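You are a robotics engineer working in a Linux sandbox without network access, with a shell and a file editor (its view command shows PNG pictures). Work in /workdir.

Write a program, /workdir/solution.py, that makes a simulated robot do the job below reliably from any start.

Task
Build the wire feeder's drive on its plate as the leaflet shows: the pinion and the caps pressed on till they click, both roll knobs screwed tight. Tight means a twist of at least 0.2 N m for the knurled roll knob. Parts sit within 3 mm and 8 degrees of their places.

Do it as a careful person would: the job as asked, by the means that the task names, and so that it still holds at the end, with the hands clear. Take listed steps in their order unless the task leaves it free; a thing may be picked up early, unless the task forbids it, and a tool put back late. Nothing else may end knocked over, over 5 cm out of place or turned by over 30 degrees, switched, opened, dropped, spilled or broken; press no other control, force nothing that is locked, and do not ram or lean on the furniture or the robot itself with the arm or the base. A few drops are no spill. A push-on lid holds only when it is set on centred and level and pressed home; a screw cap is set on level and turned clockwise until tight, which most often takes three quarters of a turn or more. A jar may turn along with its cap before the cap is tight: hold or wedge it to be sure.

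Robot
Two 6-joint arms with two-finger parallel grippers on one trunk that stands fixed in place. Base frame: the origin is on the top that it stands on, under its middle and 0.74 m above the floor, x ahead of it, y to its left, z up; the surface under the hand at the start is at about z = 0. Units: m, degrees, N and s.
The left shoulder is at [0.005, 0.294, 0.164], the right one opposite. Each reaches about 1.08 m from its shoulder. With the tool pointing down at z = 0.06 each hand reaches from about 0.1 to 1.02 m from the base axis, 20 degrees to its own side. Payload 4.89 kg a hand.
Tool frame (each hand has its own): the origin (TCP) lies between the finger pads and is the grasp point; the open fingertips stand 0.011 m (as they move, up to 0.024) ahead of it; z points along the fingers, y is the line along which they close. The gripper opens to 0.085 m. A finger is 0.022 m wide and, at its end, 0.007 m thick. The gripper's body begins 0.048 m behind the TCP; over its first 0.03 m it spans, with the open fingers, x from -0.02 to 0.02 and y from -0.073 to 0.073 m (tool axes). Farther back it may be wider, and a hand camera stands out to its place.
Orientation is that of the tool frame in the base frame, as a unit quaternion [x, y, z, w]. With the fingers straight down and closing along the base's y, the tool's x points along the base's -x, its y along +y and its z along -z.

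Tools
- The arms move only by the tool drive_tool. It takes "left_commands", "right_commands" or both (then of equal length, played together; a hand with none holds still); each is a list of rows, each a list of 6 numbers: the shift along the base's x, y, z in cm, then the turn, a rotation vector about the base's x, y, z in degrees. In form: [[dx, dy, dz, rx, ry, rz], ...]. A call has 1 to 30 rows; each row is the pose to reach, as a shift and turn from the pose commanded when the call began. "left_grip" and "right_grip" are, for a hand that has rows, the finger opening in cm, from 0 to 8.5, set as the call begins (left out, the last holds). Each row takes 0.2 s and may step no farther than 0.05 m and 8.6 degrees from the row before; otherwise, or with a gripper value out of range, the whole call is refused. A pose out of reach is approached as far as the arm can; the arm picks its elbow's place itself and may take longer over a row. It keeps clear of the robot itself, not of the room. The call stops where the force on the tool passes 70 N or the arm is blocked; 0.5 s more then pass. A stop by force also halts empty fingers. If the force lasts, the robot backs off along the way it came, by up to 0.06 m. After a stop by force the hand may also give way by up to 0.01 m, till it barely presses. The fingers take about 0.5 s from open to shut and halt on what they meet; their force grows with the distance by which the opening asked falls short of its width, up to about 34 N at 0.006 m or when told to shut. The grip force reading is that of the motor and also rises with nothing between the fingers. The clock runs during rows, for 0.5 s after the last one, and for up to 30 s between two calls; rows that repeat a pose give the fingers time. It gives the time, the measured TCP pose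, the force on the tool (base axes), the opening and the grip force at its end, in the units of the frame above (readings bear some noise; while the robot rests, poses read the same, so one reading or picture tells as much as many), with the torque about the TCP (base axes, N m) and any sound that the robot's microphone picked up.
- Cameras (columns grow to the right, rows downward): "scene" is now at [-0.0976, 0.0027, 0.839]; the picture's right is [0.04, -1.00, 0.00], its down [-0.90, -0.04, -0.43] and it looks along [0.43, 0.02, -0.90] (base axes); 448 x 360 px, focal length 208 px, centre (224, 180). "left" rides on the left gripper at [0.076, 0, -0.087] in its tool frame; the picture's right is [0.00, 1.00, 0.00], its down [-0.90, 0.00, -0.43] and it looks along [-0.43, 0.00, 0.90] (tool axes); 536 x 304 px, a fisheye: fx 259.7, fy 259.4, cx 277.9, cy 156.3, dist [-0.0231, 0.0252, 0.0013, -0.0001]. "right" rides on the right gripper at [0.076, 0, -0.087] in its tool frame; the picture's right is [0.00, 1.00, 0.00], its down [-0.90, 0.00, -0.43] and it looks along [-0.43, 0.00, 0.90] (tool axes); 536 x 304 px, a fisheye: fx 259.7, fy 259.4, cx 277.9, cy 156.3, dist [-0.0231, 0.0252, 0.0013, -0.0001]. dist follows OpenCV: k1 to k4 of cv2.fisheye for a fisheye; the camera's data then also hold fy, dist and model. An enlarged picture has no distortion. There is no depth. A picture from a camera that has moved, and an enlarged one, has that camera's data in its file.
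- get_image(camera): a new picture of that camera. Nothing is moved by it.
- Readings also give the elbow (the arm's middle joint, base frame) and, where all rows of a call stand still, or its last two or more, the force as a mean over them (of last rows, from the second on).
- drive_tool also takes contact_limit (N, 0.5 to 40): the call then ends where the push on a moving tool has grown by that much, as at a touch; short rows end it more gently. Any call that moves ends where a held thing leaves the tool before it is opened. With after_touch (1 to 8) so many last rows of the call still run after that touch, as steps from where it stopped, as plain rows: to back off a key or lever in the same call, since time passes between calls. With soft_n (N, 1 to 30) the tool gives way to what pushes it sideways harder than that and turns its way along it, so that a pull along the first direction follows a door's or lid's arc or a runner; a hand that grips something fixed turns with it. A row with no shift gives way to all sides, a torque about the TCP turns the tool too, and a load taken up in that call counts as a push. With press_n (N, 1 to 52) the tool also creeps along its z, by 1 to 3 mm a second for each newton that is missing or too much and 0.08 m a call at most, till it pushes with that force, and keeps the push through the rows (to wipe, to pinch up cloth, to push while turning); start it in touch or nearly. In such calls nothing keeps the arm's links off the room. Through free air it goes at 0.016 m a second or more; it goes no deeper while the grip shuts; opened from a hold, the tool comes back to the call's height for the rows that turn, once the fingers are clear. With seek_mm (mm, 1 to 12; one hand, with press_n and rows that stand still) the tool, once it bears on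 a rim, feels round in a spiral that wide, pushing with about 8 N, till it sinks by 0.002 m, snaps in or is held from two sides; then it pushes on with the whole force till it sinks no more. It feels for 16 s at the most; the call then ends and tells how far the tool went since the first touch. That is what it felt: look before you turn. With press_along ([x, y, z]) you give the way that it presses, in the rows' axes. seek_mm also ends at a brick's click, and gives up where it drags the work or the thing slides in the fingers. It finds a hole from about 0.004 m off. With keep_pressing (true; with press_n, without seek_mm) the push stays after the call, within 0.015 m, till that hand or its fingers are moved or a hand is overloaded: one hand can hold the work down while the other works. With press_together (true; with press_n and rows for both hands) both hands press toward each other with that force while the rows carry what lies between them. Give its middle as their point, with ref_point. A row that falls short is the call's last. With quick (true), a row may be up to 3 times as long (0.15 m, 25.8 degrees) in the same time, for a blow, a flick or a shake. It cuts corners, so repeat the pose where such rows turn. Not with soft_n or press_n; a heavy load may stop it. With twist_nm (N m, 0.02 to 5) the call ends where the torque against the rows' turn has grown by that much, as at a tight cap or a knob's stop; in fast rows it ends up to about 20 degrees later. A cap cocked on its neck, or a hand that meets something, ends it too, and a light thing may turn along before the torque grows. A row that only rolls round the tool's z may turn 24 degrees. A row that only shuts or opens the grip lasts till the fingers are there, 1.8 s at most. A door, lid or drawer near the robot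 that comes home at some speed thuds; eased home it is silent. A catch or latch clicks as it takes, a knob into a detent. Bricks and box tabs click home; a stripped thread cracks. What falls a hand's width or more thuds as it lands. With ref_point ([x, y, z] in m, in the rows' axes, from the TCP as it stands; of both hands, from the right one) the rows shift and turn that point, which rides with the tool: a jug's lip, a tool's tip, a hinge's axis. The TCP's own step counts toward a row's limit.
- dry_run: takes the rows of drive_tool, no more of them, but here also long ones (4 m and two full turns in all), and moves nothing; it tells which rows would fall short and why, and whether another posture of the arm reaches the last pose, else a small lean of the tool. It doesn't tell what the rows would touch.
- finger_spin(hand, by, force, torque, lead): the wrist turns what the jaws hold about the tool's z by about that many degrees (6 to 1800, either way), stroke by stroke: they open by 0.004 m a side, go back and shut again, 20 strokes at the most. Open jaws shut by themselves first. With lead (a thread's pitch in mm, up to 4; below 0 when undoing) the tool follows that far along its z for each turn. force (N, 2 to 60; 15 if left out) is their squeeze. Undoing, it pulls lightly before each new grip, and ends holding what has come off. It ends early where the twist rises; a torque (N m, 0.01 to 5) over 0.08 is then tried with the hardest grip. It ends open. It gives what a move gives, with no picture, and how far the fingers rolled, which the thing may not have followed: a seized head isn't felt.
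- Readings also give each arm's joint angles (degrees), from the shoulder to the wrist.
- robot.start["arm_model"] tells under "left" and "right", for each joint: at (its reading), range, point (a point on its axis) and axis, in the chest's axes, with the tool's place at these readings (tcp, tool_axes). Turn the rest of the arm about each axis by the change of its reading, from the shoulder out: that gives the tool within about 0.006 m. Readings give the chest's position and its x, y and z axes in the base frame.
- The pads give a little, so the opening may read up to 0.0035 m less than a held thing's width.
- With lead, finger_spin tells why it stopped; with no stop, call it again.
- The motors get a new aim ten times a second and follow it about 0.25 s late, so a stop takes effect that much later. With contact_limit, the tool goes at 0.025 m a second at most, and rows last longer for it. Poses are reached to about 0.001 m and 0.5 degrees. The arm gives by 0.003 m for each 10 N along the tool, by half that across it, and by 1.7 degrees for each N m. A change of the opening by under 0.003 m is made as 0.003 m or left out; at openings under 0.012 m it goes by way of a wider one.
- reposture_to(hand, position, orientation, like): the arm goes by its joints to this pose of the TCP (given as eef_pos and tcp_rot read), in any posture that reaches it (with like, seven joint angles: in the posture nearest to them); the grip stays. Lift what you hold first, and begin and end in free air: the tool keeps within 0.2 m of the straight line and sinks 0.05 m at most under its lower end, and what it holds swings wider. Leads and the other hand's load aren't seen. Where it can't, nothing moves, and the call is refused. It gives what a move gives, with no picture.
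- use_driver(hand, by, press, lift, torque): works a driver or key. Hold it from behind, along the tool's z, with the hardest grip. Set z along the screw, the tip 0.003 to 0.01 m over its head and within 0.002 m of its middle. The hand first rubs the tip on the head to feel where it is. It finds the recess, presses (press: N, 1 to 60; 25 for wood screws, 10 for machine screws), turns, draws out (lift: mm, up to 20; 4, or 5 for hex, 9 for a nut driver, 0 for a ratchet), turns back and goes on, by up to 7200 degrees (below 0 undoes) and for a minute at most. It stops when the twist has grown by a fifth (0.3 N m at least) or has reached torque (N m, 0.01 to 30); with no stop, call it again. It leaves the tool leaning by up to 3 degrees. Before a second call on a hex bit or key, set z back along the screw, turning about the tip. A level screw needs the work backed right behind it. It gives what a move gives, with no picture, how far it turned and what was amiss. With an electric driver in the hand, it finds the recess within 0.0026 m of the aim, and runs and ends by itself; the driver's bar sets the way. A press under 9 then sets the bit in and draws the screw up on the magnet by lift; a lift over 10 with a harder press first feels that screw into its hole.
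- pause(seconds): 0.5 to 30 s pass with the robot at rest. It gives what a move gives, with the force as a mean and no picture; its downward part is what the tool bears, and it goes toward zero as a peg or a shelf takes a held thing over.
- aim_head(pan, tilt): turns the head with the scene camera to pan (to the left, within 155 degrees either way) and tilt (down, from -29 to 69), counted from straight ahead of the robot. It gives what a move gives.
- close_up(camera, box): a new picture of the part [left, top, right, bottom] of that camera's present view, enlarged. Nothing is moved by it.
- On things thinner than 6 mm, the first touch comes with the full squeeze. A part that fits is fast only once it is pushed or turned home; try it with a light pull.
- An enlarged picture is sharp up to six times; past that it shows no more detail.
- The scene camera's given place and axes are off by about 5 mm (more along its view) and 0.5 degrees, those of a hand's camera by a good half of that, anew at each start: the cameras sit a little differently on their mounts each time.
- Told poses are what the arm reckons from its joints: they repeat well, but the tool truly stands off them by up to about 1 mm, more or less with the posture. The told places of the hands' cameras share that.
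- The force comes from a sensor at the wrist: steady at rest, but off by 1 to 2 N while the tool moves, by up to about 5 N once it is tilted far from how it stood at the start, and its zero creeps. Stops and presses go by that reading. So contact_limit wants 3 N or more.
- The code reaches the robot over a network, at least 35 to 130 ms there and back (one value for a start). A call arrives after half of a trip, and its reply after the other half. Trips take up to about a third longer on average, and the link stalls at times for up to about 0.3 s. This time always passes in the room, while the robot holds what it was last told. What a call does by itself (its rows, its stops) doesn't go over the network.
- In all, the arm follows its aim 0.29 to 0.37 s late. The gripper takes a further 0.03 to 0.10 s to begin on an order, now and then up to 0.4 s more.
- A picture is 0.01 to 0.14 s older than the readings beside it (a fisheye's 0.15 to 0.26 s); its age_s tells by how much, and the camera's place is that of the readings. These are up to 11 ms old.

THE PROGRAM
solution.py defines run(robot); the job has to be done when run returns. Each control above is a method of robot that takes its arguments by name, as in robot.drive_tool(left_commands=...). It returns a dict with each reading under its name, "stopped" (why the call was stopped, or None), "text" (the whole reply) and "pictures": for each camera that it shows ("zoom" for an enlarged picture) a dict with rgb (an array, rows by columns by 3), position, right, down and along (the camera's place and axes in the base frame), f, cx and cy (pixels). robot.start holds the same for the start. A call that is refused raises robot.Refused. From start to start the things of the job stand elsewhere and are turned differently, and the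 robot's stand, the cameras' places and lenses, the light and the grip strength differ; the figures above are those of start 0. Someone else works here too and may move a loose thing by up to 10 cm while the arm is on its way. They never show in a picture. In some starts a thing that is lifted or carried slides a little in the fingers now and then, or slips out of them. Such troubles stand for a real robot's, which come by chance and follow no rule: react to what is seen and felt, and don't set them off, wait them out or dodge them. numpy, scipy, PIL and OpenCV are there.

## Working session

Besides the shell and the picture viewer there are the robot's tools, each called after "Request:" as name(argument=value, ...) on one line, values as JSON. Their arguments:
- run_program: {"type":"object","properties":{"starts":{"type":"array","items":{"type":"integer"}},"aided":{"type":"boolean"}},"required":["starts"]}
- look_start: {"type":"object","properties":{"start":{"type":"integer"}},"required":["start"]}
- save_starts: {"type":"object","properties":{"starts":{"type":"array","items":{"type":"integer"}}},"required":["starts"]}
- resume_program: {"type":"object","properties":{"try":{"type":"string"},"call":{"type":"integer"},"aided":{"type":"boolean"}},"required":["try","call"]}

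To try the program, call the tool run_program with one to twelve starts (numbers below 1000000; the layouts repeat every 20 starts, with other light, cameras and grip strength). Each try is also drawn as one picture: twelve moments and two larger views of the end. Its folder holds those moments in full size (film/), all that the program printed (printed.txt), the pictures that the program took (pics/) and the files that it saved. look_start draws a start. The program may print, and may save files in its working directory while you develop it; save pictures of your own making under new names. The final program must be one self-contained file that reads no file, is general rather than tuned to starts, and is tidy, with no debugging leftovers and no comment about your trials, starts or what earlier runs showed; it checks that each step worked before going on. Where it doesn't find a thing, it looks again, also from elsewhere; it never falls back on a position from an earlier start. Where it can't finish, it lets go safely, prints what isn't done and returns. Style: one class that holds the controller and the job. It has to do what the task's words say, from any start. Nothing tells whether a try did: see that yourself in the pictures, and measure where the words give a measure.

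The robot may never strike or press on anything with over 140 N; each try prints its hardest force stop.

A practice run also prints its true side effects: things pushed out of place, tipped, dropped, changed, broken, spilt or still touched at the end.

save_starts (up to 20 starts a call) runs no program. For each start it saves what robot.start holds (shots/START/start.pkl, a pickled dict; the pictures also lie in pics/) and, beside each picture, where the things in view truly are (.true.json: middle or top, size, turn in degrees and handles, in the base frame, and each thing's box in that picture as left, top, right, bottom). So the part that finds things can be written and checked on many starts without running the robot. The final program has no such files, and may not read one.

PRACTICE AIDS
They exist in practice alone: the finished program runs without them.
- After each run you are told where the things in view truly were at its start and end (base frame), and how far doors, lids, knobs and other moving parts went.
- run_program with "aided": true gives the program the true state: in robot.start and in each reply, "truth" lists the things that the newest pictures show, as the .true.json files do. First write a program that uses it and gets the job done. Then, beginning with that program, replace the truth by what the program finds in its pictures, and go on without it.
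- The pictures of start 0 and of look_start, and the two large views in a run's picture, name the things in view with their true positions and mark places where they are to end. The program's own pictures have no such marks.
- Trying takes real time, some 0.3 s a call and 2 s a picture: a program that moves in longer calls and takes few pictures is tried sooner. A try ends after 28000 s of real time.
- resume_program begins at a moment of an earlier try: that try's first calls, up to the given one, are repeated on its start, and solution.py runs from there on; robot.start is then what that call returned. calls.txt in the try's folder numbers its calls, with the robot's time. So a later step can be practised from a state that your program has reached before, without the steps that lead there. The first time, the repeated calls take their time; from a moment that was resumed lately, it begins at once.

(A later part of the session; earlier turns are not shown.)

```bash
cd /workdir && sed -n 1,300p src/control.py
```

```text
SIDE = {"left": 1, "right": -1}
OTHER = {"left": "right", "right": "left"}
OPEN = 0.085
CARRY_HEIGHT = 0.165
UP = np.array([0, 0, 1.0, 0, 0])
HOVER = 0.045
PICK_GAP, RELEASE_GAP = 0.010, 0.0035
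KNOB_PITCH_MM, KNOB_TWIST = 1.25, 0.3
ATTEMPTS = 8


def stance(position, yaw, lean=0.0):
    """A tool pose as x, y, z, yaw and lean; lean tips the fingers about their closing line, away from the camera."""
    return np.r_[position, yaw, lean].astype(float)


def frame_of(target):
    return pose(target[:3], turn("z", target[3]) @ turn("y", 180 - target[4]))


def stance_of(tool, near_yaw):
    yaw = np.degrees(np.arctan2(-tool[0, 1], tool[1, 1]))
    return stance(tool[:3, 3], near_yaw + (yaw - near_yaw + 180) % 360 - 180,
                  np.degrees(np.arctan2(-tool[2, 0], -tool[2, 2])))


def lifted(target):
    """The stance, drawn back along the fingers to the height at which things are carried."""
    fingers = frame_of(target)[:3, 2]
    return stance(target[:3] + fingers * max(0.0, CARRY_HEIGHT - target[2]) / fingers[2], *target[3:])


def room(target, opening, obstacles):
    """The clearance that a hand has at this stance."""
    fingers, _, whole = hand_shape(round(opening / MM))
    return distance(moved(frame_of(target), np.vstack([fingers.points, whole.points])), obstacles, 0.008)


def check(condition, trouble):
    if not condition:
        raise RuntimeError(trouble)


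class WireDriveBuilder:
    """Drives the robot and builds the wire drive."""

    def __init__(self, robot):
        self.robot = robot
        self.state = dict(robot.start)
        self.shoulder = {hand: np.array(robot.start["arm_model"][hand]["point"][0][:2]) for hand in SIDE}
        self.lens = {camera: view_of(picture) for camera, picture in robot.start["pictures"].items()}
        self.mount = {hand: inverse(self.tool(hand)) @ self.lens[hand].frame for hand in SIDE}
        self.mount_error = {hand: np.zeros(6) for hand in SIDE}
        self.scene_error = pose()
        self.hand = "left"
        self.sounds = []
        self.plate = {}
        self.leaflet = []
        self.loose = []
        self.fitted = []
        self.held = None

    # Controller: every motion is made by the working hand while the other one is parked.

    def call(self, control, **arguments):
        reply = getattr(self.robot, control)(**arguments)
        self.state.update(reply)
        self.sounds.append(str(reply.get("heard") or ""))
        return reply

    def tool(self, hand=None):
        hand = hand or self.hand
        return pose(self.state[hand + "_eef_pos"], Rotation.from_quat(self.state[hand + "_tcp_rot"]).as_matrix())

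    def opening(self):
        return self.state[self.hand + "_gripper_width"]

    def here(self):
        angles = self.state[self.hand + "_joint angles"]
        return stance_of(self.tool(), SIDE[self.hand] * (angles[-1] - angles[0]))

    def heading(self, position):
        """The yaw at which the wrist is in the middle of its range, with the hand at this position."""
        dx, dy = position[:2] - self.shoulder[self.hand]
        return np.degrees(np.arctan2(dy, dx) + SIDE[self.hand] * np.arcsin(min(0.7, 0.134 / np.hypot(dx, dy))))

    def stance_for(self, tool):
        return stance_of(tool, self.heading(tool[:3, 3] - 0.25 * tool[:3, 2]))

    def strain(self, target):
        """How far (degrees) the wrist is turned from its middle; endless where the arm cannot fold or turn so far."""
        wrist = target[:3] - 0.25 * frame_of(target)[:3, 2]
        turned = abs(target[3] - self.heading(wrist))
        return turned if turned < 168 and np.linalg.norm(wrist[:2] - self.shoulder[self.hand]) > 0.25 else np.inf

    def divided(self, route, step, swing):
        """Small steps from here through the route that never cut closer past the arm's foot than its corners do."""
        points, foot = [self.here()], self.shoulder[self.hand]
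        for target in route:
            change = target - points[-1]
            count = int(np.ceil(max(np.linalg.norm(change[:3]) / step, np.hypot(*change[3:]) / swing, 0.1)))
            line = np.linspace(points[-1], target, count + 1)
            radii = np.linalg.norm(line[:, :2] - foot, axis=1, keepdims=True)
            line[:, :2] = foot + (line[:, :2] - foot) * np.maximum(1, min(radii[0, 0], radii[-1, 0], 0.3) / radii)
            points += list(line[1:])
        return points[1:]

    def rows_to(self, targets):
        tool = self.tool()
        turns = Rotation.from_matrix([frame_of(target)[:3, :3] @ tool[:3, :3].T for target in targets])
        return np.hstack([(np.array(targets)[:, :3] - tool[:3, 3]) * 100, turns.as_rotvec(degrees=True)])

    def drive(self, rows, opening=None, **options):
        options[self.hand + "_commands"] = np.round(rows, 4).tolist()
        if opening is not None:
            options[self.hand + "_grip"] = float(np.clip(opening, 0, OPEN) * 100)
        return self.call("drive_tool", **options)

    def move(self, *route, opening=None, step=0.035, **options):
        """Moves through the stances; false if the hand was stopped or fell short."""
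        points = self.divided(route, step, 7.5)
        while points:
            batch, points = points[:22], points[22:]
            reply = self.drive(self.rows_to(batch + ([] if points else batch[-1:])), opening, **options)
            if reply["stopped"] or np.linalg.norm(self.here()[:3] - batch[-1][:3]) > 0.006:
                return False
        return True

    def settle(self, target):
        for _ in range(3):
            error = np.abs(self.here() - target)
            if np.all(error < (0.2 * MM, 0.2 * MM, 0.8 * MM, 0.3, 0.3)):
                break
            self.move(target)

    def feel_down(self, target):
        """Goes down to the stance till something is touched; gives how far above it the hand stopped."""
        self.move(target - UP * MM, step=0.003, contact_limit=6)
        return self.here()[2] - target[2]

    def press(self, force, **options):
        self.drive(np.zeros((8, 6)), press_n=force, press_along=[0, 0, -1], **options)

        self.drive(np.zeros((3, 6)), opening)

    def reaches(self, *targets):
        route = [lifted(self.here())] + [way for target in targets for way in (lifted(target), target, lifted(target))]
        rows = self.rows_to(self.divided(route[:-1], 1.0, 60))
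        for before, row in zip(rows[:-1, 3:], rows[1:, 3:]):
            row[:] = min((row + laps * unit(row) for laps in (-360, 0, 360)), key=lambda way: np.linalg.norm(way - before))
        return "every row is in reach" in self.robot.dry_run(**{self.hand + "_commands": rows.tolist()})["text"]

    def travel(self, target, opening=None):
        arrived = self.move(lifted(self.here()), lifted(target), target, opening=opening)
        check(arrived or self.move(target), "the hand was held up on its way")

    def park(self):
        place = stance((0.40, SIDE[self.hand] * 0.42, 0.33), 0)
        if np.linalg.norm(self.here()[:3] - place[:3]) > 0.01:
            self.move(lifted(self.here() + UP * 0.02), place)

    def work_with(self, hand):
        if hand != self.hand:
            self.park()
            self.hand = hand

    def nearer_hand(self, point):
        return min(SIDE, key=lambda hand: np.linalg.norm(point[:2] - self.shoulder[hand]) - 0.1 * (hand == self.hand))

    # Seeing

    def close_up(self, point, size):
        """An enlarged picture from the hand's camera that shows about size (m) round the point."""
        lens, error = self.lens[self.hand], self.mount_error[self.hand]
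        camera = nudged(self.tool() @ self.mount[self.hand], error)
        height, width = lens.rgb.shape[:2]
        half = int(np.clip(lens.focal[0] * np.arctan(size / 2 / np.linalg.norm(point - camera[:3, 3])),
                           width / 12, height / 2))
        u, v = np.clip(pixels(lens, point, camera), half, (width - half, height - half)).astype(int).tolist()
        reply = self.robot.close_up(camera=self.hand, box=[u - half, v - half, u + half, v + half])
        view = view_of(reply["pictures"]["zoom"])
        view.told, view.frame = view.frame, nudged(view.frame, error)
        view.robot = [(hand_shape(round(self.opening() / MM))[1], self.tool())]
        return view

    def scene_view(self, centre, half_x, half_y):
        """An enlarged picture of a level rectangle from the head's camera."""
        lens = self.lens["scene"]
        size = np.array(lens.rgb.shape[1::-1])
        corners = pixels(lens, [np.add(centre, (x, y, 0)) for x in (-half_x, half_x) for y in (-half_y, half_y)])
        half = min(0.5, np.max(np.ptp(corners, axis=0) / size) / 2) * size
        middle = np.clip((corners.min(0) + corners.max(0)) / 2, half, size - half)
        reply = self.robot.close_up(camera="scene", box=np.r_[middle - half, middle + half].astype(int).tolist())
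        view = view_of(reply["pictures"]["zoom"])
        view.frame, view.robot = self.scene_error @ view.frame, []
        for hand, side in SIDE.items():
            arm = flat(*self.shoulder[hand], 0, -side * self.state[hand + "_joint angles"][0])
            view.robot.append((upper_arm_shape(side, moved(inverse(arm), self.state[hand + "_elbow"])[::2] / MM), arm))
        return view

    def facing(self, point, yaw, lean, range_):
        """The stance from which the hand's camera looks straight at the point from that far."""
        camera = frame_of(stance((0, 0, 0), yaw, lean)) @ self.mount[self.hand]
        return stance(point - camera[:3, 2] * range_ - camera[:3, 3], yaw, lean)

    def assembly(self, plate=None):
        plate = self.plate[self.hand] if plate is None else plate
        return [(seat.kind.body, plate @ seat.frame) for seat in self.fitted]

    def fixtures(self):
        plate = self.plate[self.hand]
        return ([(PLATE, plate), (PLATE_STAND, plate), (MAST, pose())] + self.assembly() + self.leaflet
                + [(ARM_FOOT, flat(*foot, 0)) for foot in self.shoulder.values()])

    def obstacles(self, but=None):
        return self.fixtures() + [(TABLE, pose())] + [(part.kind.body, part.frame) for part in self.loose if part is not but]

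    def find_fixtures(self):
        """Finds the plate and the leaflet, and how the cameras truly sit."""
        for hand in SIDE:
            self.hand = hand
            self.park()
        for tilt, reach, half in ((None, 0.16, 0.3), (64, 0.24, 0.36), (56, 0.3, 0.45)):
            if tilt:
                self.call("aim_head", pan=0, tilt=tilt)
                self.lens["scene"] = view_of(self.robot.get_image(camera="scene")["pictures"]["scene"])
            seen, quality = find_plate(self.scene_view((0.42, 0, 0.08), 0.27, half), reach)
            if quality > 0.35:
                break
        check(quality > 0.35, "the plate was not found")
        for hand in SIDE:
            self.work_with(hand)
            self.calibrate(self.plate.get(OTHER[hand], seen))
        self.park()
        self.scene_error = self.plate[self.hand] @ inverse(seen)
        plate = self.plate[self.hand]
        self.leaflet = [(LEAFLET, find_leaflet(self.scene_view(moved(plate, (0, 0.24, 0.05)), 0.2, 0.38), plate))]

    def calibrate(self, plate):
        """Finds the plate as this arm reckons it and the true seat of its camera, from several sides."""
        views, matches = [], []
        for yaw, lean, range_ in ((0, -22, 0.25), (50, 0, 0.23), (-30, 18, 0.21), (-110, 0, 0.23)):
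            self.travel(self.facing(plate[:3, 3], yaw * SIDE[self.hand], lean, range_), OPEN)
            view = self.close_up(plate[:3, 3], 0.22)
            frame, _ = search(view, PLATE, spun(plate, (-2, 0, 2)), 0.01 if views else 0.02, 0.002, view.robot)
            frame, quality = fit(view, PLATE, frame, (5, 5, 5, 1, 1, 2), (4, 3, 2, 1.2, 0.8), view.robot)
            if quality > 0.3:
                plate = plate if views else flat(*frame[:2, 3], PLATE_HEIGHT, yaw_of(frame))
                views.append(view)
                matches.append(find_edges(view, PLATE, frame, 0.7 * MM, view.robot))
        check(len(views) > 1, "the hand's camera does not see the plate")

        def residuals(values):
            frame, mount, sways = nudged(plate, values[:6]), values[6:12], values[12:].reshape(-1, 6)
            return np.concatenate([misfit(match, frame, nudged(nudged(view.told, mount), sway))
                                   for match, view, sway in zip(matches, views, sways)])

        spread = np.r_[0.01, 0.01, 0.002, 0.002, 0.002, 0.05, [0.004] * 3, [0.008] * 3,
                       ([0.0002] * 3 + [0.0004] * 3) * len(views)]
        values, weights = np.zeros(len(spread)), np.concatenate([match.weight for match in matches])
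        for noise in (3, 1, 0.3, 0.15):
            values, _ = solve(residuals, weights, values, spread, noise * MM)
        self.plate[self.hand], self.mount_error[self.hand] = nudged(plate, values[:6]), values[6:12]

    def observe(self, view, spots=np.zeros((0, 3))):
        """Brings the list of loose parts up to date with a view; gives those of the spots that it does not show."""
        screens = self.fixtures() + view.robot
        view = coarser(view, landing(view, view.centre, 0), 0.8 * MM)
        free = bench_pixels(view, screens)
        unseen = [part for part in self.loose if shown(view, free, part.kind, part.frame) < 0.97]
        found = spot_parts(view, free, screens)
        self.loose = distinct(sorted(found + unseen, key=lambda part: -part.score - 0.2 * any(part is new for new in found)))
        return spots[~on_mask(view, cv2.erode(free.astype(np.uint8), None, iterations=22) > 0, spots)]

    def look_at(self, point, spots=np.zeros((0, 3)), aside=0):
        """Looks at the bench round a point with the nearer hand's camera, from where the least of it is hidden."""
        self.work_with(self.nearer_hand(point))
        point, fixtures, targets = np.r_[point[:2], 0], self.fixtures(), []
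        patch = point + np.vstack([ring((0, 0, 2), radius, count=12) for radius in (20, 40)]) * MM
        outward = np.degrees(np.arctan2(*(point[:2] - self.shoulder[self.hand])[::-1]))
        for yaw in range(-160, 161, 40):
            for lean in (0, -12, -28, -45, -58):
                target = self.facing(point, outward + aside + yaw, lean, 0.29)
                if np.isfinite(self.strain(target)):
                    unseen = hidden(patch, (frame_of(target) @ self.mount[self.hand])[:3, 3], fixtures).mean()
                    targets.append((unseen + abs(yaw) / 2000 + abs(lean + 12) / 1000, target))
        for _, target in sorted(targets, key=lambda entry: entry[0])[:15]:
            if room(target, OPEN, fixtures) > 0.007 and self.reaches(target):
                self.travel(target, OPEN)
                return self.observe(self.close_up(point, 0.28), spots)
        return spots

    def survey(self, enough):
        """Looks over the bench from the head, then with the hands where that is hidden, till enough is found."""
        bench = np.mgrid[0.10:0.57:0.02, -0.54:0.55:0.02, 0:1].reshape(3, -1).T
        bench = bench[[distance(spot[None] + (0, 0, 0.01), self.fixtures()) > 0.012 for spot in bench]]
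        spots = bench
```

```bash
cd /workdir && sed -n 300,600p src/control.py; cat src/trace.py build.py mkdev.py
```

```text
        spots = bench
        self.park()
        for x in (0.22, 0.47):
            for y in (-0.42, -0.14, 0.14, 0.42):
                spots = self.observe(self.scene_view((x, y, 0), 0.15, 0.17), spots)
        for spots, aside in ((spots, 0), (bench, 60)):
            for _ in range(16):
                if enough() or not len(spots):
                    break
                gaps = np.linalg.norm(spots[:, None] - spots, axis=2)
                best = np.argmax(np.sum(gaps < 0.09, 1) / (1 + np.linalg.norm(spots[:, :2] - (0.2, 0), axis=1)) ** 2)
                spots = self.look_at(spots[best], spots[gaps[best] > 0.05], aside)

    def all_found(self):
        known = [part.kind.name for part in self.loose + self.fitted]
        return all(known.count(seat.kind.name) >= sum(other.kind is seat.kind for other in SEATS) for seat in SEATS)

    def forget(self, part):
        self.loose = [other for other in self.loose if other is not part]

    # Planning

    def holding_stance(self, frame, hold, yaw, lean):
        """The stance that holds a part with this pose by this grip."""
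        tips = moved(frame, np.r_[hold.at, hold.tips + 0.011 * abs(np.sin(np.radians(lean)))])
        return self.stance_for(frame_of(stance(tips, yaw, lean)) @ pose((0, 0, -tip_reach(hold.width))))

    def grasps(self, part, leans=(0,), skews=(0,)):
        """The ways to take a part, each with its merit, by the room that the open fingers have."""
        obstacles = self.obstacles(but=part)
        for rank, hold in enumerate(part.kind.grips):
            yaws = np.arange(0, 360, 10) if hold.closing is None else [
                yaw_of(part.frame) + hold.closing + side + skew for side in (-90, 90) for skew in skews]
            for target in (self.holding_stance(part.frame, hold, yaw, lean) for yaw in yaws for lean in leans):
                if np.isfinite(self.strain(target)):
                    clear = room(target, hold.width + PICK_GAP, obstacles)
                    merit = min(clear, 0.006) / MM - 2 * rank - self.strain(target) / 100 - abs(target[4]) / 25
                    yield Record(hold=hold, stance=target, clear=clear, merit=merit,
                                 relative=inverse(frame_of(target)) @ part.frame)

    def placings(self, grasp, goals, obstacles):
        """The ways to bring a part, held by this grasp, to one of the goal poses."""
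        for goal in goals:
            target = self.stance_for(goal @ inverse(grasp.relative))
            if np.isfinite(self.strain(target)):
                clear = room(target, grasp.hold.width + RELEASE_GAP, obstacles)
                yield Record(goal=goal, stance=target, clear=clear,
                             merit=2 * min(clear, 0.003) / MM - self.strain(target) / 100)

    def plan_fitting(self, part, seat):
        """An upright grasp that also suits the seat, with the part's pose there; None if there is none."""
        goals = spun(self.plate[self.hand] @ seat.frame, np.arange(0, 360, part.kind.symmetry or 2))
        grasps = sorted((grasp for grasp in self.grasps(part) if grasp.clear > MM), key=lambda grasp: -grasp.merit)
        plans = [(grasp, placing) for grasp in (grasps if part.kind.symmetry else grasps[:2])
                 for placing in self.placings(grasp, goals, self.fixtures()) if placing.clear > -0.3 * MM]
        for grasp, placing in sorted(plans, key=lambda plan: -plan[0].merit - plan[1].merit)[:6]:
            if self.reaches(grasp.stance, placing.stance):
                return grasp, placing.goal
        return None

    def plan_moving(self, part):
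        """Any grasp, leaning if need be, by which a part can be moved to a better place."""
        grasps = self.grasps(part, (0, -15, 15, -28, 28, -40, 40, -50, -60), (0, -20, 20))
        return next((grasp for grasp in sorted(grasps, key=lambda grasp: -grasp.merit)[:25]
                     if grasp.clear > -2 * MM and self.reaches(grasp.stance)), None)

    def spare_place(self):
        """The stance that sets the held part down on a clear patch of the bench, well within reach."""
        here, obstacles = self.here(), self.obstacles()
        standing = [body for body in obstacles if body[0] is not TABLE]
        spots = [moved(flat(*self.shoulder[self.hand], 0, -SIDE[self.hand] * angle), (radius, 0, 0))
                 for radius in np.arange(0.3, 0.47, 0.02) for angle in range(-12, 80, 4)]
        spots.sort(key=lambda spot: 0.03 * np.linalg.norm(spot - here[:3]) - distance([spot + (0, 0, 0.008)], standing, 0.08))
        for spot in spots[:12]:
            goals = spun(pose(spot - self.held.kind.middle * (1, 1, 0)), np.arange(0, 360, 20), self.held.kind.middle)
            placing = max(self.placings(self.held, goals, obstacles), key=lambda way: way.merit, default=None)
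            if placing and self.reaches(placing.stance):
                return placing
        raise RuntimeError("there is no room to set it down")

    # The job

    def holds(self):
        return self.held is not None and abs(self.opening() - self.held.hold.width) < 0.005

    def check_hold(self):
        check(self.holds(), "it is not in the fingers")

    def pick(self, part, grasp):
        part_kind, hold = part.kind, grasp.hold
        self.travel(grasp.stance + UP * HOVER, OPEN)
        view = self.close_up(middle_of(part), 2 * part_kind.radius + 0.04)
        frame, quality = locate(view, part_kind, part.frame, 0.009, (3, 3, 0.3, 0, 0, 4), self.fixtures() + view.robot)
        self.forget(part)
        if quality < 0.35:
            self.look_at(middle_of(part))
            raise RuntimeError("it is no longer where it was seen")
        turned = yaw_of(frame @ inverse(part.frame)) if part_kind.symmetry else 0
        target = self.holding_stance(frame, hold, grasp.stance[3] + turned, grasp.stance[4])
        self.move(target + UP * 0.034, opening=hold.width + PICK_GAP)
        check(self.feel_down(target + UP * MM) < 2 * MM, "something is in the fingers' way")
        self.set_grip(0)
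        self.held = Record(kind=part_kind, hold=hold, relative=inverse(self.tool()) @ frame)
        self.check_hold()
        view = self.close_up(moved(frame, part_kind.middle), 0.1)
        frame, quality = locate(view, part_kind, frame, 0.005, (2, 2, 0.1, 0, 0, 4), view.robot)
        if quality > 0.35:
            self.held.relative = inverse(self.tool()) @ frame
        self.move(self.here() + UP * HOVER)

    def release(self):
        self.set_grip(self.opening() + RELEASE_GAP)
        self.held = None
        self.move(self.here() + UP * HOVER)

    def set_aside(self):
        """Sets the held part down on a clear patch of the bench."""
        placing = self.spare_place()
        self.travel(placing.stance + UP * HOVER)
        self.check_hold()
        self.feel_down(placing.stance - UP * 0.003)
        self.loose.append(Record(kind=self.held.kind, frame=placing.goal, score=0.0))
        self.release()

    def let_go(self):
        """Ends a step that went wrong, with the hand empty and clear."""
        if self.holds():
            self.move(self.here() + UP * HOVER)
            self.set_aside()
        elif self.opening() < 0.06:
            self.release()
        self.held = None
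        self.move(lifted(self.here()))

    def fetch(self, seat):
        """Takes a part for the seat; gives the pose in which it is to sit there."""
        def nearest(point):
            parts = [part for part in self.loose if part.kind is seat.kind]
            return min(parts, key=lambda part: np.linalg.norm(middle_of(part) - point), default=None)

        for _ in range(6):
            if not nearest(0):
                self.survey(lambda: nearest(0))
            check(nearest(0), "no such part is to be seen")
            point = middle_of(nearest(self.tool()[:3, 3]))
            self.look_at(point)
            part = nearest(point)
            if part and np.linalg.norm(middle_of(part) - point) < 0.12:
                self.work_with(self.nearer_hand(middle_of(part)))
                plan = self.plan_fitting(part, seat)
                if plan:
                    self.pick(part, plan[0])
                    return plan[1]
                grasp = self.plan_moving(part)
                check(grasp, "the fingers cannot get at it")
                self.pick(part, grasp)
                self.set_aside()
        raise RuntimeError("it could not be taken in a grip that suits its place")

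    def aim(self, seat, goal):
        """Sees the held part and the plate in one picture; gives the stance that has the part at the goal."""
        held, tool, plate = self.held, self.tool(), self.plate[self.hand]
        frame = tool @ held.relative
        view = self.close_up(moved(frame, held.kind.middle), 0.1)
        basis = tool @ pose(moved(held.relative, np.r_[held.hold.at, held.hold.tips]))
        frame, quality = locate(view, held.kind, frame, 0.009, (0.1, 0.2, 3, 0.3, 1, 1), view.robot, basis, tool[:3, 2:3].T)
        check(quality > 0.35, "it has shifted in the fingers")
        held.relative = inverse(tool) @ frame
        if not held.kind.symmetry:
            goal = flat(*goal[:3, 3], yaw_of(frame))
        others = view.robot + [(held.kind.body, frame)] + self.assembly()
        seen, _ = fit(view, PLATE, plate, (0.7, 0.7, 0.4, 0.05, 0.05, 0.15), (1.2, 0.8, 0.6), others)
        return stance_of(seen @ inverse(plate) @ goal @ inverse(held.relative), self.here()[3])

    def insert(self, seat, goal):
        """Lowers the held part on to its pin or into its pocket; gives the stance that has it home."""
        home = self.stance_for(goal @ inverse(self.held.relative))
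        above = UP * (seat.entry + 0.006)
        slack = {None: 2.0, "press": 4.0, "screw": 9.5}[seat.kind.fastening] * MM
        self.travel(lifted(home))
        for feeling in ({}, {}, {"seek_mm": 4}):
            self.check_hold()
            self.move(home + above + UP * 0.004, contact_limit=6)
            self.check_hold()
            home = self.aim(seat, goal)
            self.settle(home + above)
            high, before = self.feel_down(home), np.inf
            while slack < high < before - MM and self.holds():
                self.press(10, **feeling)
                high, before, feeling = self.here()[2] - home[2], high, {}
            self.check_hold()
            if high <= slack:
                return home
            self.move(self.here() + UP * (above[2] - high))
        raise RuntimeError("it does not go on to its place")

    def clicked(self):
        return any("snap" in sound or "click" in sound for sound in self.sounds)

    def push(self, seat, force):
        """Pushes a part down with the shut fingertips."""
        top = moved(self.plate[self.hand] @ seat.frame, np.r_[seat.kind.grips[0].at, seat.kind.corners[:, 2].max()])
        target = stance(top + (0, 0, tip_reach(0)), self.here()[3])
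        self.travel(target + UP * (seat.entry + 0.01), 0)
        self.feel_down(target - UP * 0.003)
        self.press(force)
        self.move(self.here() + UP * 0.02)

    def press_on(self, seat):
        self.press(30)
        self.release()
        for force in (40, 50):
            if not self.clicked():
                self.push(seat, force)
        check(self.clicked(), "it did not click")

    def screw_on(self, home):
        self.press(5)
        for _ in range(5):
            reply = self.call("finger_spin", hand=self.hand, by=720, force=20, torque=KNOB_TWIST, lead=KNOB_PITCH_MM)
            tight = "twist" in (reply["stopped"] or "")
            if tight:
                break
            if self.here()[2] < home[2]:
                self.move(self.here() + UP * (home[2] - self.here()[2]))
        self.held = None
        self.move(self.here() + UP * HOVER)
        check(tight, "it did not get tight")

    def seated(self, seat, goal):
        """Looks whether a part sits at the goal."""
        self.move(lifted(self.here()), opening=OPEN)
        plate = self.plate[self.hand]
        view = self.close_up(moved(goal, seat.kind.middle), 2 * seat.kind.radius + 0.06)
        others = view.robot + self.assembly()
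        seen, _ = fit(view, PLATE, plate, (0.7, 0.7, 0.4, 0.05, 0.05, 0.15), (1.2, 0.8, 0.6), others + [(seat.kind.body, goal)])
        goal = seen @ inverse(plate) @ goal
        frame, quality = locate(view, seat.kind, goal, 0, (0.5, 0.5, 2, 1, 1, 4), others + [(PLATE, seen)], axes=np.eye(3)[2:])
        return quality > 0.45 and np.linalg.norm(frame[:3, 3] - goal[:3, 3]) < 2.8 * MM

    def feel_seated(self, hold, home):
        """Takes hold of a part at its seat once more and bears down on it."""
        self.travel(home + UP * HOVER, hold.width + RELEASE_GAP)
        self.feel_down(home + UP * MM)
        self.set_grip(0)
        there = abs(self.opening() - hold.width) < 0.002
        if there:
            self.press(15)
        there = there and self.here()[2] - home[2] < 0.003
        self.release()
        check(there, "it does not sit at its place")

    def install(self, seat):
        goal = self.fetch(seat)
        hold = self.held.hold
        self.sounds.clear()
        home = self.insert(seat, goal)
        if seat.kind.fastening == "press":
            self.press_on(seat)
        elif seat.kind.fastening == "screw":
            self.screw_on(home)
        else:
            self.release()
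        if not self.seated(seat, goal):
            self.feel_seated(hold, home)
        self.fitted.append(seat)

    def complete(self, seat):
        for _ in range(ATTEMPTS):
            try:
                return self.install(seat)
            except (RuntimeError, self.robot.Refused) as trouble:
                print(f"{seat.name}: {trouble}")
                self.let_go()
        raise RuntimeError(f"the {seat.name} could not be fitted")

    def build(self):
        try:
            self.find_fixtures()
            self.survey(self.all_found)
            for seat in SEATS:
                self.complete(seat)
        except (RuntimeError, self.robot.Refused) as trouble:
            print(f"Stopped: {trouble}")
        self.park()
        missing = [seat.name for seat in SEATS[len(self.fitted):]]
        print("Not done: " + ", ".join(missing) if missing else "The wire drive is built.")


def run(robot):
    WireDriveBuilder(robot).build()


# ---- development trace
import os, pickle, time, sys
T0 = time.time(); B = []; COUNT = [0]; TRUTH = [[]]
NAMES = {PINION.name: 'motor pinion', GEAR.name: 'roll gear', INLET.name: 'inlet wire guide', CENTRE.name: 'centre wire guide',
         OUTLET.name: 'outlet wire guide', FEED_ROLL.name: 'grooved feed roll', PRESSURE_ROLL.name: 'plain pressure roll', KNOB.name: 'knurled roll knob'}
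LOG = open('log.txt', 'w', buffering=1)
def log(*a):
    print('%6.1f %5d' % (B[0].state['time_s'], time.time() - T0), *a, file=LOG)
def r1(v, k=1000): return (np.array(v) * k).round(1).tolist()
def overlay(view, items, tag):
    im = np.ascontiguousarray(view.rgb[..., ::-1]).copy()
    for body, frame, others in items:
        for u, v in pixels(view, moved(frame, body.points[contour(view, body, frame, others)])):
            cv2.circle(im, (int(round(u * 8)), int(round(v * 8))), 7, (0, 0, 255), -1, cv2.LINE_AA, 3)
    COUNT[0] += 1; cv2.imwrite('o%03d_%s.jpg' % (COUNT[0], tag), im, [1, 80]); return COUNT[0]
_locate = locate
def locate(view, k, frame, reach, spread, others, *a, **kw):
    out, q = _locate(view, k, frame, reach, spread, others, *a, **kw)
    tag = sys._getframe(1).f_code.co_name
    n = overlay(view, [(k.looks[-1], out, others)], tag)
    pickle.dump((Record(frame=view.frame, focal=view.focal, centre=view.centre, lens=None, rgb=cv2.imencode('.png', view.rgb)[1]), k.name, frame, out, B[0].tool(), B[0].opening(), B[0].plate[B[0].hand], len(B[0].fitted)), open('v%03d.pkl' % n, 'wb'))
    m = moved(out, k.middle); ts = [t for t in TRUTH[0] if t['name'] == NAMES.get(k.name, k.name)]
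    t = min(ts, key=lambda t: np.linalg.norm(t['centre'] - m), default=None)
    log('    locate', tag, 'o%d' % n, 'q %.2f' % q, 'shift', r1(out[:3, 3] - frame[:3, 3]), 'yaw %.1f' % yaw_of(out @ inverse(frame)), 'tilt %.1f' % np.degrees(np.arccos(min(1, out[2, 2]))), 'truth', t and (r1(t['centre'] - m), t['tilt']))
    return out, q
def traced(name, show):
    inner = getattr(WireDriveBuilder, name)
    def outer(self, *a, **k):
        try: out = inner(self, *a, **k)
        except RuntimeError as e:
            log('  !!', name, e); raise
        text = show(self, out, *a, **k)
        if text is not None: log(' ', name, text)
        return out
    setattr(WireDriveBuilder, name, outer)
def show_call(s, out, control, **k):
    st = (out.get('stopped') or ''); st = '' if 'changed by as much' in st else st
    if st or out.get('heard') or control == 'finger_spin' or 'press_n' in k:
        return control, k.get('press_n'), st[:150], out.get('heard'), out.get('fingers rolled'), r1(s.here()[:3]), s.state[s.hand + '_ft_force'], s.opening()
def sx(t): return r1(t[:3]) + r1(t[3:], 1)
for name, show in dict(call=show_call,
        calibrate=lambda s, o, p: (s.hand, r1(s.plate[s.hand][:3, 3]), round(yaw_of(s.plate[s.hand]), 2), r1(s.mount_error[s.hand][:3])),
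        survey=lambda s, o, e: (len(s.loose), s.all_found()),
        look_at=lambda s, o, p, *a: (s.hand, r1(p), sx(s.here()), len(s.loose), len(o)),
        plan_fitting=lambda s, o, p, seat: (o and (sx(o[0].stance), r1(o[0].clear), o[0].hold.width), round(p.score, 2)),
        plan_moving=lambda s, o, p: (o and (sx(o.stance), r1(o.clear)),),
        pick=lambda s, o, p, g: s.opening(), set_aside=lambda s, o: sx(s.here()),
        feel_down=lambda s, o, t: (r1(o), s.opening()), aim=lambda s, o, seat, g: (sx(o), r1(room(o, s.held.hold.width + RELEASE_GAP, s.fixtures()))),
        insert=lambda s, o, *a: None, seated=lambda s, o, *a: o, feel_seated=lambda s, o, *a: 'ok', push=lambda s, o, *a: '', let_go=lambda s, o: '', travel=lambda s, o, *a: None,
        reaches=lambda s, o, *a: None if o else ('NO', [sx(t) for t in a])).items():
    traced(name, show)
_complete = WireDriveBuilder.complete
def complete(self, seat):
    n = SEATS.index(seat) if False else [i for i, x in enumerate(SEATS) if x is seat][0]
    if n < len(self.fitted): return
    self.call('pause', seconds=0.5)
    log('SEAT', n, seat.name)
    pickle.dump(dict(hand=self.hand, plate=self.plate, mount_error=self.mount_error, mount=self.mount, scene_error=self.scene_error, shoulder=self.shoulder, lens=self.lens,
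                     leaflet=self.leaflet[0][1], loose=[(p.kind.name, p.frame, p.score) for p in self.loose], n=n), open('seat%02d.pkl' % n, 'wb'))
    _complete(self, seat)
WireDriveBuilder.complete = complete
def run(robot):
    close_up = robot.close_up
    def wrapped(**k):
        r = close_up(**k); TRUTH[0] = r.get('truth') or []; return r
    robot.close_up = wrapped
    if RESUME:
        now = dict(robot.start); robot.start = pickle.load(open('/workdir/shots/0/start.pkl', 'rb'))
    b = WireDriveBuilder(robot); B.append(b)
    if RESUME:
        d = pickle.load(open(RESUME, 'rb')); b.state.update(now); b.fitted = SEATS[:d.pop('n')]; b.leaflet = [(LEAFLET, d.pop('leaflet'))]
        b.loose = [Record(kind=[k for k in KINDS if k.name == n][0], frame=f, score=sc) for n, f, sc in d.pop('loose')]
        b.__dict__.update(d); b.find_fixtures = lambda: None
        survey = b.survey
        def once(e): b.survey = survey
        b.survey = once
    if LAST is not None: del SEATS[LAST:]
    b.build(); log('END')
import sys
parts=[open('/workdir/geo.py').read().replace('from types import','from functools import lru_cache\nfrom types import')]+[open(f'/workdir/src/{n}.py').read() for n in sys.argv[1:]]
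open('/workdir/main.py','w').write(''.join(parts))
import sys,subprocess
subprocess.run('python build.py models vision control',shell=True)
a=dict(x.split('=') for x in sys.argv[1:])
open('solution.py','w').write(open('main.py').read()+open('src/trace.py').read()+'RESUME=%r\nLAST=%s\n'%(a.get('resume'),a.get('last')))
```

```bash
cd /workdir && ls runs/ | tail -8 && ls runs/017_start3 | head -30 && ls runs/017_start3/pics | wc -l && head -60 runs/017_start3/log.txt && cat sheet.py && cat tmp/st.py
```

```text
016_start0
016_start2
016_start5
016_start7
017_start0
017_start2
017_start3
017_start7
calls.txt
film
film.png
log.txt
o001_pick.jpg
o002_pick.jpg
o003_aim.jpg
o004_seated.jpg
o005_pick.jpg
o006_pick.jpg
o007_pick.jpg
o008_pick.jpg
o009_aim.jpg
o010_seated.jpg
pics
printed.txt
seat00.pkl
seat01.pkl
seat02.pkl
solution.py
v001.pkl
v002.pkl
v003.pkl
v004.pkl
v005.pkl
v006.pkl
v007.pkl
v008.pkl
v009.pkl
v010.pkl
924
  21.4    23   calibrate ('left', [318.7, 0.4, 65.8], np.float64(-89.96), [-0.8, 0.2, 6.3])
  40.1    45   calibrate ('right', [317.9, -0.3, 66.6], np.float64(-89.95), [1.7, -1.6, 3.8])
  54.4    68   look_at ('left', [200.0, 340.0, 0.0], [233.9, 320.4, 176.9, -29.6, -28.1], 17, 334)
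  60.4    74   look_at ('right', [200.0, -340.0, 0.0], [234.6, -320.2, 176.1, 29.5, -28.2], 19, 234)
  64.5    79   look_at ('right', [480.0, -40.0, 0.0], [472.0, -45.5, 181.0, 42.3, -12.2], 19, 203)
  68.8    82   reaches ('NO', [[642.2, 111.1, 134.0, 5.2, -58.0]])
  72.6    87   look_at ('left', [520.0, 100.0, 0.0], [606.3, 186.9, 133.7, 45.1, -57.9], 20, 129)
  72.6    87   survey (20, True)
  74.6    88 SEAT 0 motor pinion
  79.4    94   look_at ('left', [198.2, 121.9, 10.8], [193.9, 132.1, 181.7, -64.8, -11.8], 20, 0)
  79.4    96   plan_fitting (([199.5, 123.2, 35.8, -40.0, 0.0], 8.0, 0.022), np.float64(0.78))
  84.0    99     locate pick o1 q 0.90 shift [-0.7, 0.3, -0.1] yaw 0.3 tilt 0.0 truth ([0.2, -0.5, 0.3], 0)
  89.2   102   feel_down (-2.2, 0.0316)
  90.7   105     locate pick o2 q 0.82 shift [0.2, 0.5, -0.0] yaw -0.3 tilt 0.0 truth ([0.0, -0.9, 0.3], 0)
  92.1   106   pick 0.0216
  97.1   112     locate aim o3 q 0.82 shift [0.1, 0.0, 0.1] yaw -0.0 tilt 0.4 truth ([-0.7, -0.7, 1.0], 0)
  97.1   112   aim ([268.4, 0.0, 101.1, -45.8, -0.1], 7.1)
 103.2   120   feel_down (1.5, 0.0216)
 105.5   123   call ('drive_tool', 30, '', 'snap', None, [268.5, -0.3, 100.0], [-6.0, 6.8, 29.8], 0.0216)
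 111.0   129     locate seated o4 q 0.94 shift [-0.0, 0.1, 0.7] yaw 8.8 tilt 0.4 truth ([-0.1, -0.5, -0.3], 0)
 111.0   129   seated True
 112.2   130 SEAT 1 left roll gear
 114.5   134   look_at ('left', [340.2, 122.8, 5.0], [332.2, 131.2, 181.1, -46.7, -11.9], 19, 0)
 114.5   134   plan_fitting (None, np.float64(0.56))
 114.5   139   plan_moving (([336.5, 134.6, 27.8, -70.0, 28.0], 3.7),)
 120.8   143     locate pick o5 q 0.86 shift [0.2, -2.3, -0.2] yaw -0.8 tilt 0.0 truth ([-0.4, -0.2, 0.2], 0)
 125.2   147   feel_down (-0.4, 0.0491)
 126.9   151     locate pick o6 q 0.87 shift [-0.3, 0.1, -0.0] yaw -0.1 tilt 0.0 truth ([-0.1, -0.3, 0.2], 0)
 128.3   153   pick 0.0384
 128.3   154   reaches ('NO', [[250.5, 195.4, 28.5, 10.9, 27.9]])
 128.3   154   reaches ('NO', [[133.3, 95.5, 28.5, -29.1, 27.9]])
 128.3   155   reaches ('NO', [[128.5, 114.9, 28.5, -29.1, 27.9]])
 137.4   168   feel_down (2.8, 0.0384)
 140.2   170   set_aside [492.4, 291.6, 73.6, 11.1, 28.2]
 143.4   177   look_at ('left', [502.2, 293.2, 5.0], [491.5, 296.1, 180.8, -15.7, -12.1], 19, 0)
 143.4   180   plan_fitting (([501.5, 294.3, 25.3, 0.0, 0.0], 4.0, 0.039), np.float64(0.81))
 148.3   183     locate pick o7 q 0.87 shift [2.0, -0.9, -0.1] yaw 8.0 tilt 0.0 truth ([0.6, -0.4, 0.1], 0)
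 152.8   186   feel_down (-0.2, 0.0491)
 154.3   188     locate pick o8 q 0.89 shift [-0.1, 0.3, -0.0] yaw 0.0 tilt 0.0 truth ([0.7, -0.7, 0.1], 0)
 155.9   191   pick 0.0388
 162.4   198     locate aim o9 q 0.94 shift [0.1, -0.0, -0.6] yaw -0.1 tilt 0.5 truth ([0.3, -0.3, 0.7], 1)
 162.4   198   aim ([290.0, 37.7, 92.2, -98.4, 0.1], 3.9)
 169.3   205   feel_down (-0.3, 0.0388)
 173.8   210     locate seated o10 q 0.84 shift [0.2, -0.1, 0.2] yaw 0.1 tilt 0.2 truth ([-0.4, -0.0, 0.2], 0)
 173.8   210   seated True
 174.9   211 SEAT 2 right roll gear
 181.8   218   look_at ('right', [323.0, -207.7, 5.0], [314.5, -213.6, 180.9, 38.9, -11.7], 16, 0)
 185.9   233   survey (16, False)
 194.5   239   look_at ('right', [323.2, -207.9, 5.0], [315.5, -214.1, 181.2, 39.1, -12.0], 15, 0)
 198.6   256   survey (16, False)
 207.3   262   look_at ('right', [323.2, -207.9, 5.0], [314.7, -212.8, 180.3, 39.0, -11.7], 15, 0)
 211.4   278   survey (16, False)
 220.0   283   look_at ('right', [323.9, -206.5, 5.0], [315.5, -211.6, 180.2, 39.2, -12.2], 15, 0)
 224.0   301   survey (16, False)
 232.7   306   look_at ('right', [323.2, -207.9, 5.0], [315.2, -214.3, 180.9, 38.8, -12.1], 15, 0)
 236.8   323   survey (16, False)
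 245.3   328   look_at ('right', [323.2, -207.9, 5.0], [314.8, -214.0, 181.0, 38.8, -11.9], 15, 0)
 247.3   329   let_go 
 250.4   345   survey (16, False)
 259.2   350   look_at ('right', [323.2, -207.9, 5.0], [315.0, -213.6, 180.3, 38.9, -11.6], 15, 0)
import sys,cv2,numpy as np,glob,os
def sheet(files,cols=3,scale=1,rot=False,out='/workdir/tmp/a.png',label=True):
    ims=[]
    for f in files:
        im=cv2.imread(f) if isinstance(f,str) else f
        if rot: im=np.ascontiguousarray(im[::-1,::-1])
        im=cv2.resize(im,None,fx=scale,fy=scale,interpolation=cv2.INTER_CUBIC if scale>=1 else cv2.INTER_AREA)
        if label and isinstance(f,str): cv2.putText(im,os.path.basename(f)[:-4],(3,14),0,0.45,(255,0,255),1)
        ims.append(im)
    H=max(i.shape[0] for i in ims);W=max(i.shape[1] for i in ims)
    rows=(len(ims)+cols-1)//cols
    o=np.zeros((rows*H,cols*W,3),np.uint8)
    for k,i in enumerate(ims): o[k//cols*H:k//cols*H+i.shape[0],k%cols*W:k%cols*W+i.shape[1]]=i
    cv2.imwrite(out,o)
if __name__=='__main__':
    import argparse
    a=argparse.ArgumentParser();a.add_argument('f',nargs='+');a.add_argument('-c',type=int,default=3);a.add_argument('-s',type=float,default=1);a.add_argument('-r',action='store_true');a.add_argument('-o',default='/workdir/tmp/a.png')
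    a=a.parse_args(); sheet(a.f,a.c,a.s,a.r,a.o)
import sys; sys.path.insert(0,'/workdir')
from main import *
import json,glob,pickle,measure
from sheet import sheet
def lv(f):
    j=json.load(open(f[:-4]+'.json')); j['rgb']=cv2.imread(f)[...,::-1]; return view_of(j)
d=pickle.load(open('runs/016_start0/seat00.pkl','rb'))
pieces=block(-97,97,-76,76,-66,-10)+block(-40,40,-92,-76,-66,-10)
for x in(-1,1):
    for y in(-1,1): pieces+=block(x*97,x*115,y*46,y*66,-66,-61)
S=shape(pieces,3); ims=[]
for n,h in ((115,'right'),(12,'left'),(23,'right'),(119,None),(120,None),(14,'left')):
    v=lv(f'runs/016_start0/pics/{n:03d}_zoom.png')
    v.frame=nudged(v.frame,d['mount_error'][h]) if h else d['scene_error']@v.frame
    pl=d['plate'][h or 'right']
    im=measure.draw(v,S,pl,[(PLATE,pl)],2); ims.append(im)
    if n==115:
        for p in ((405,216),(432,198),(440,220),(262,358),(286,340),(275,360),(300,352)): print(p,(moved(inverse(pl),landing(v,np.array(p,float),0.002))*1000).round())
sheet(ims,3,0.6)
```

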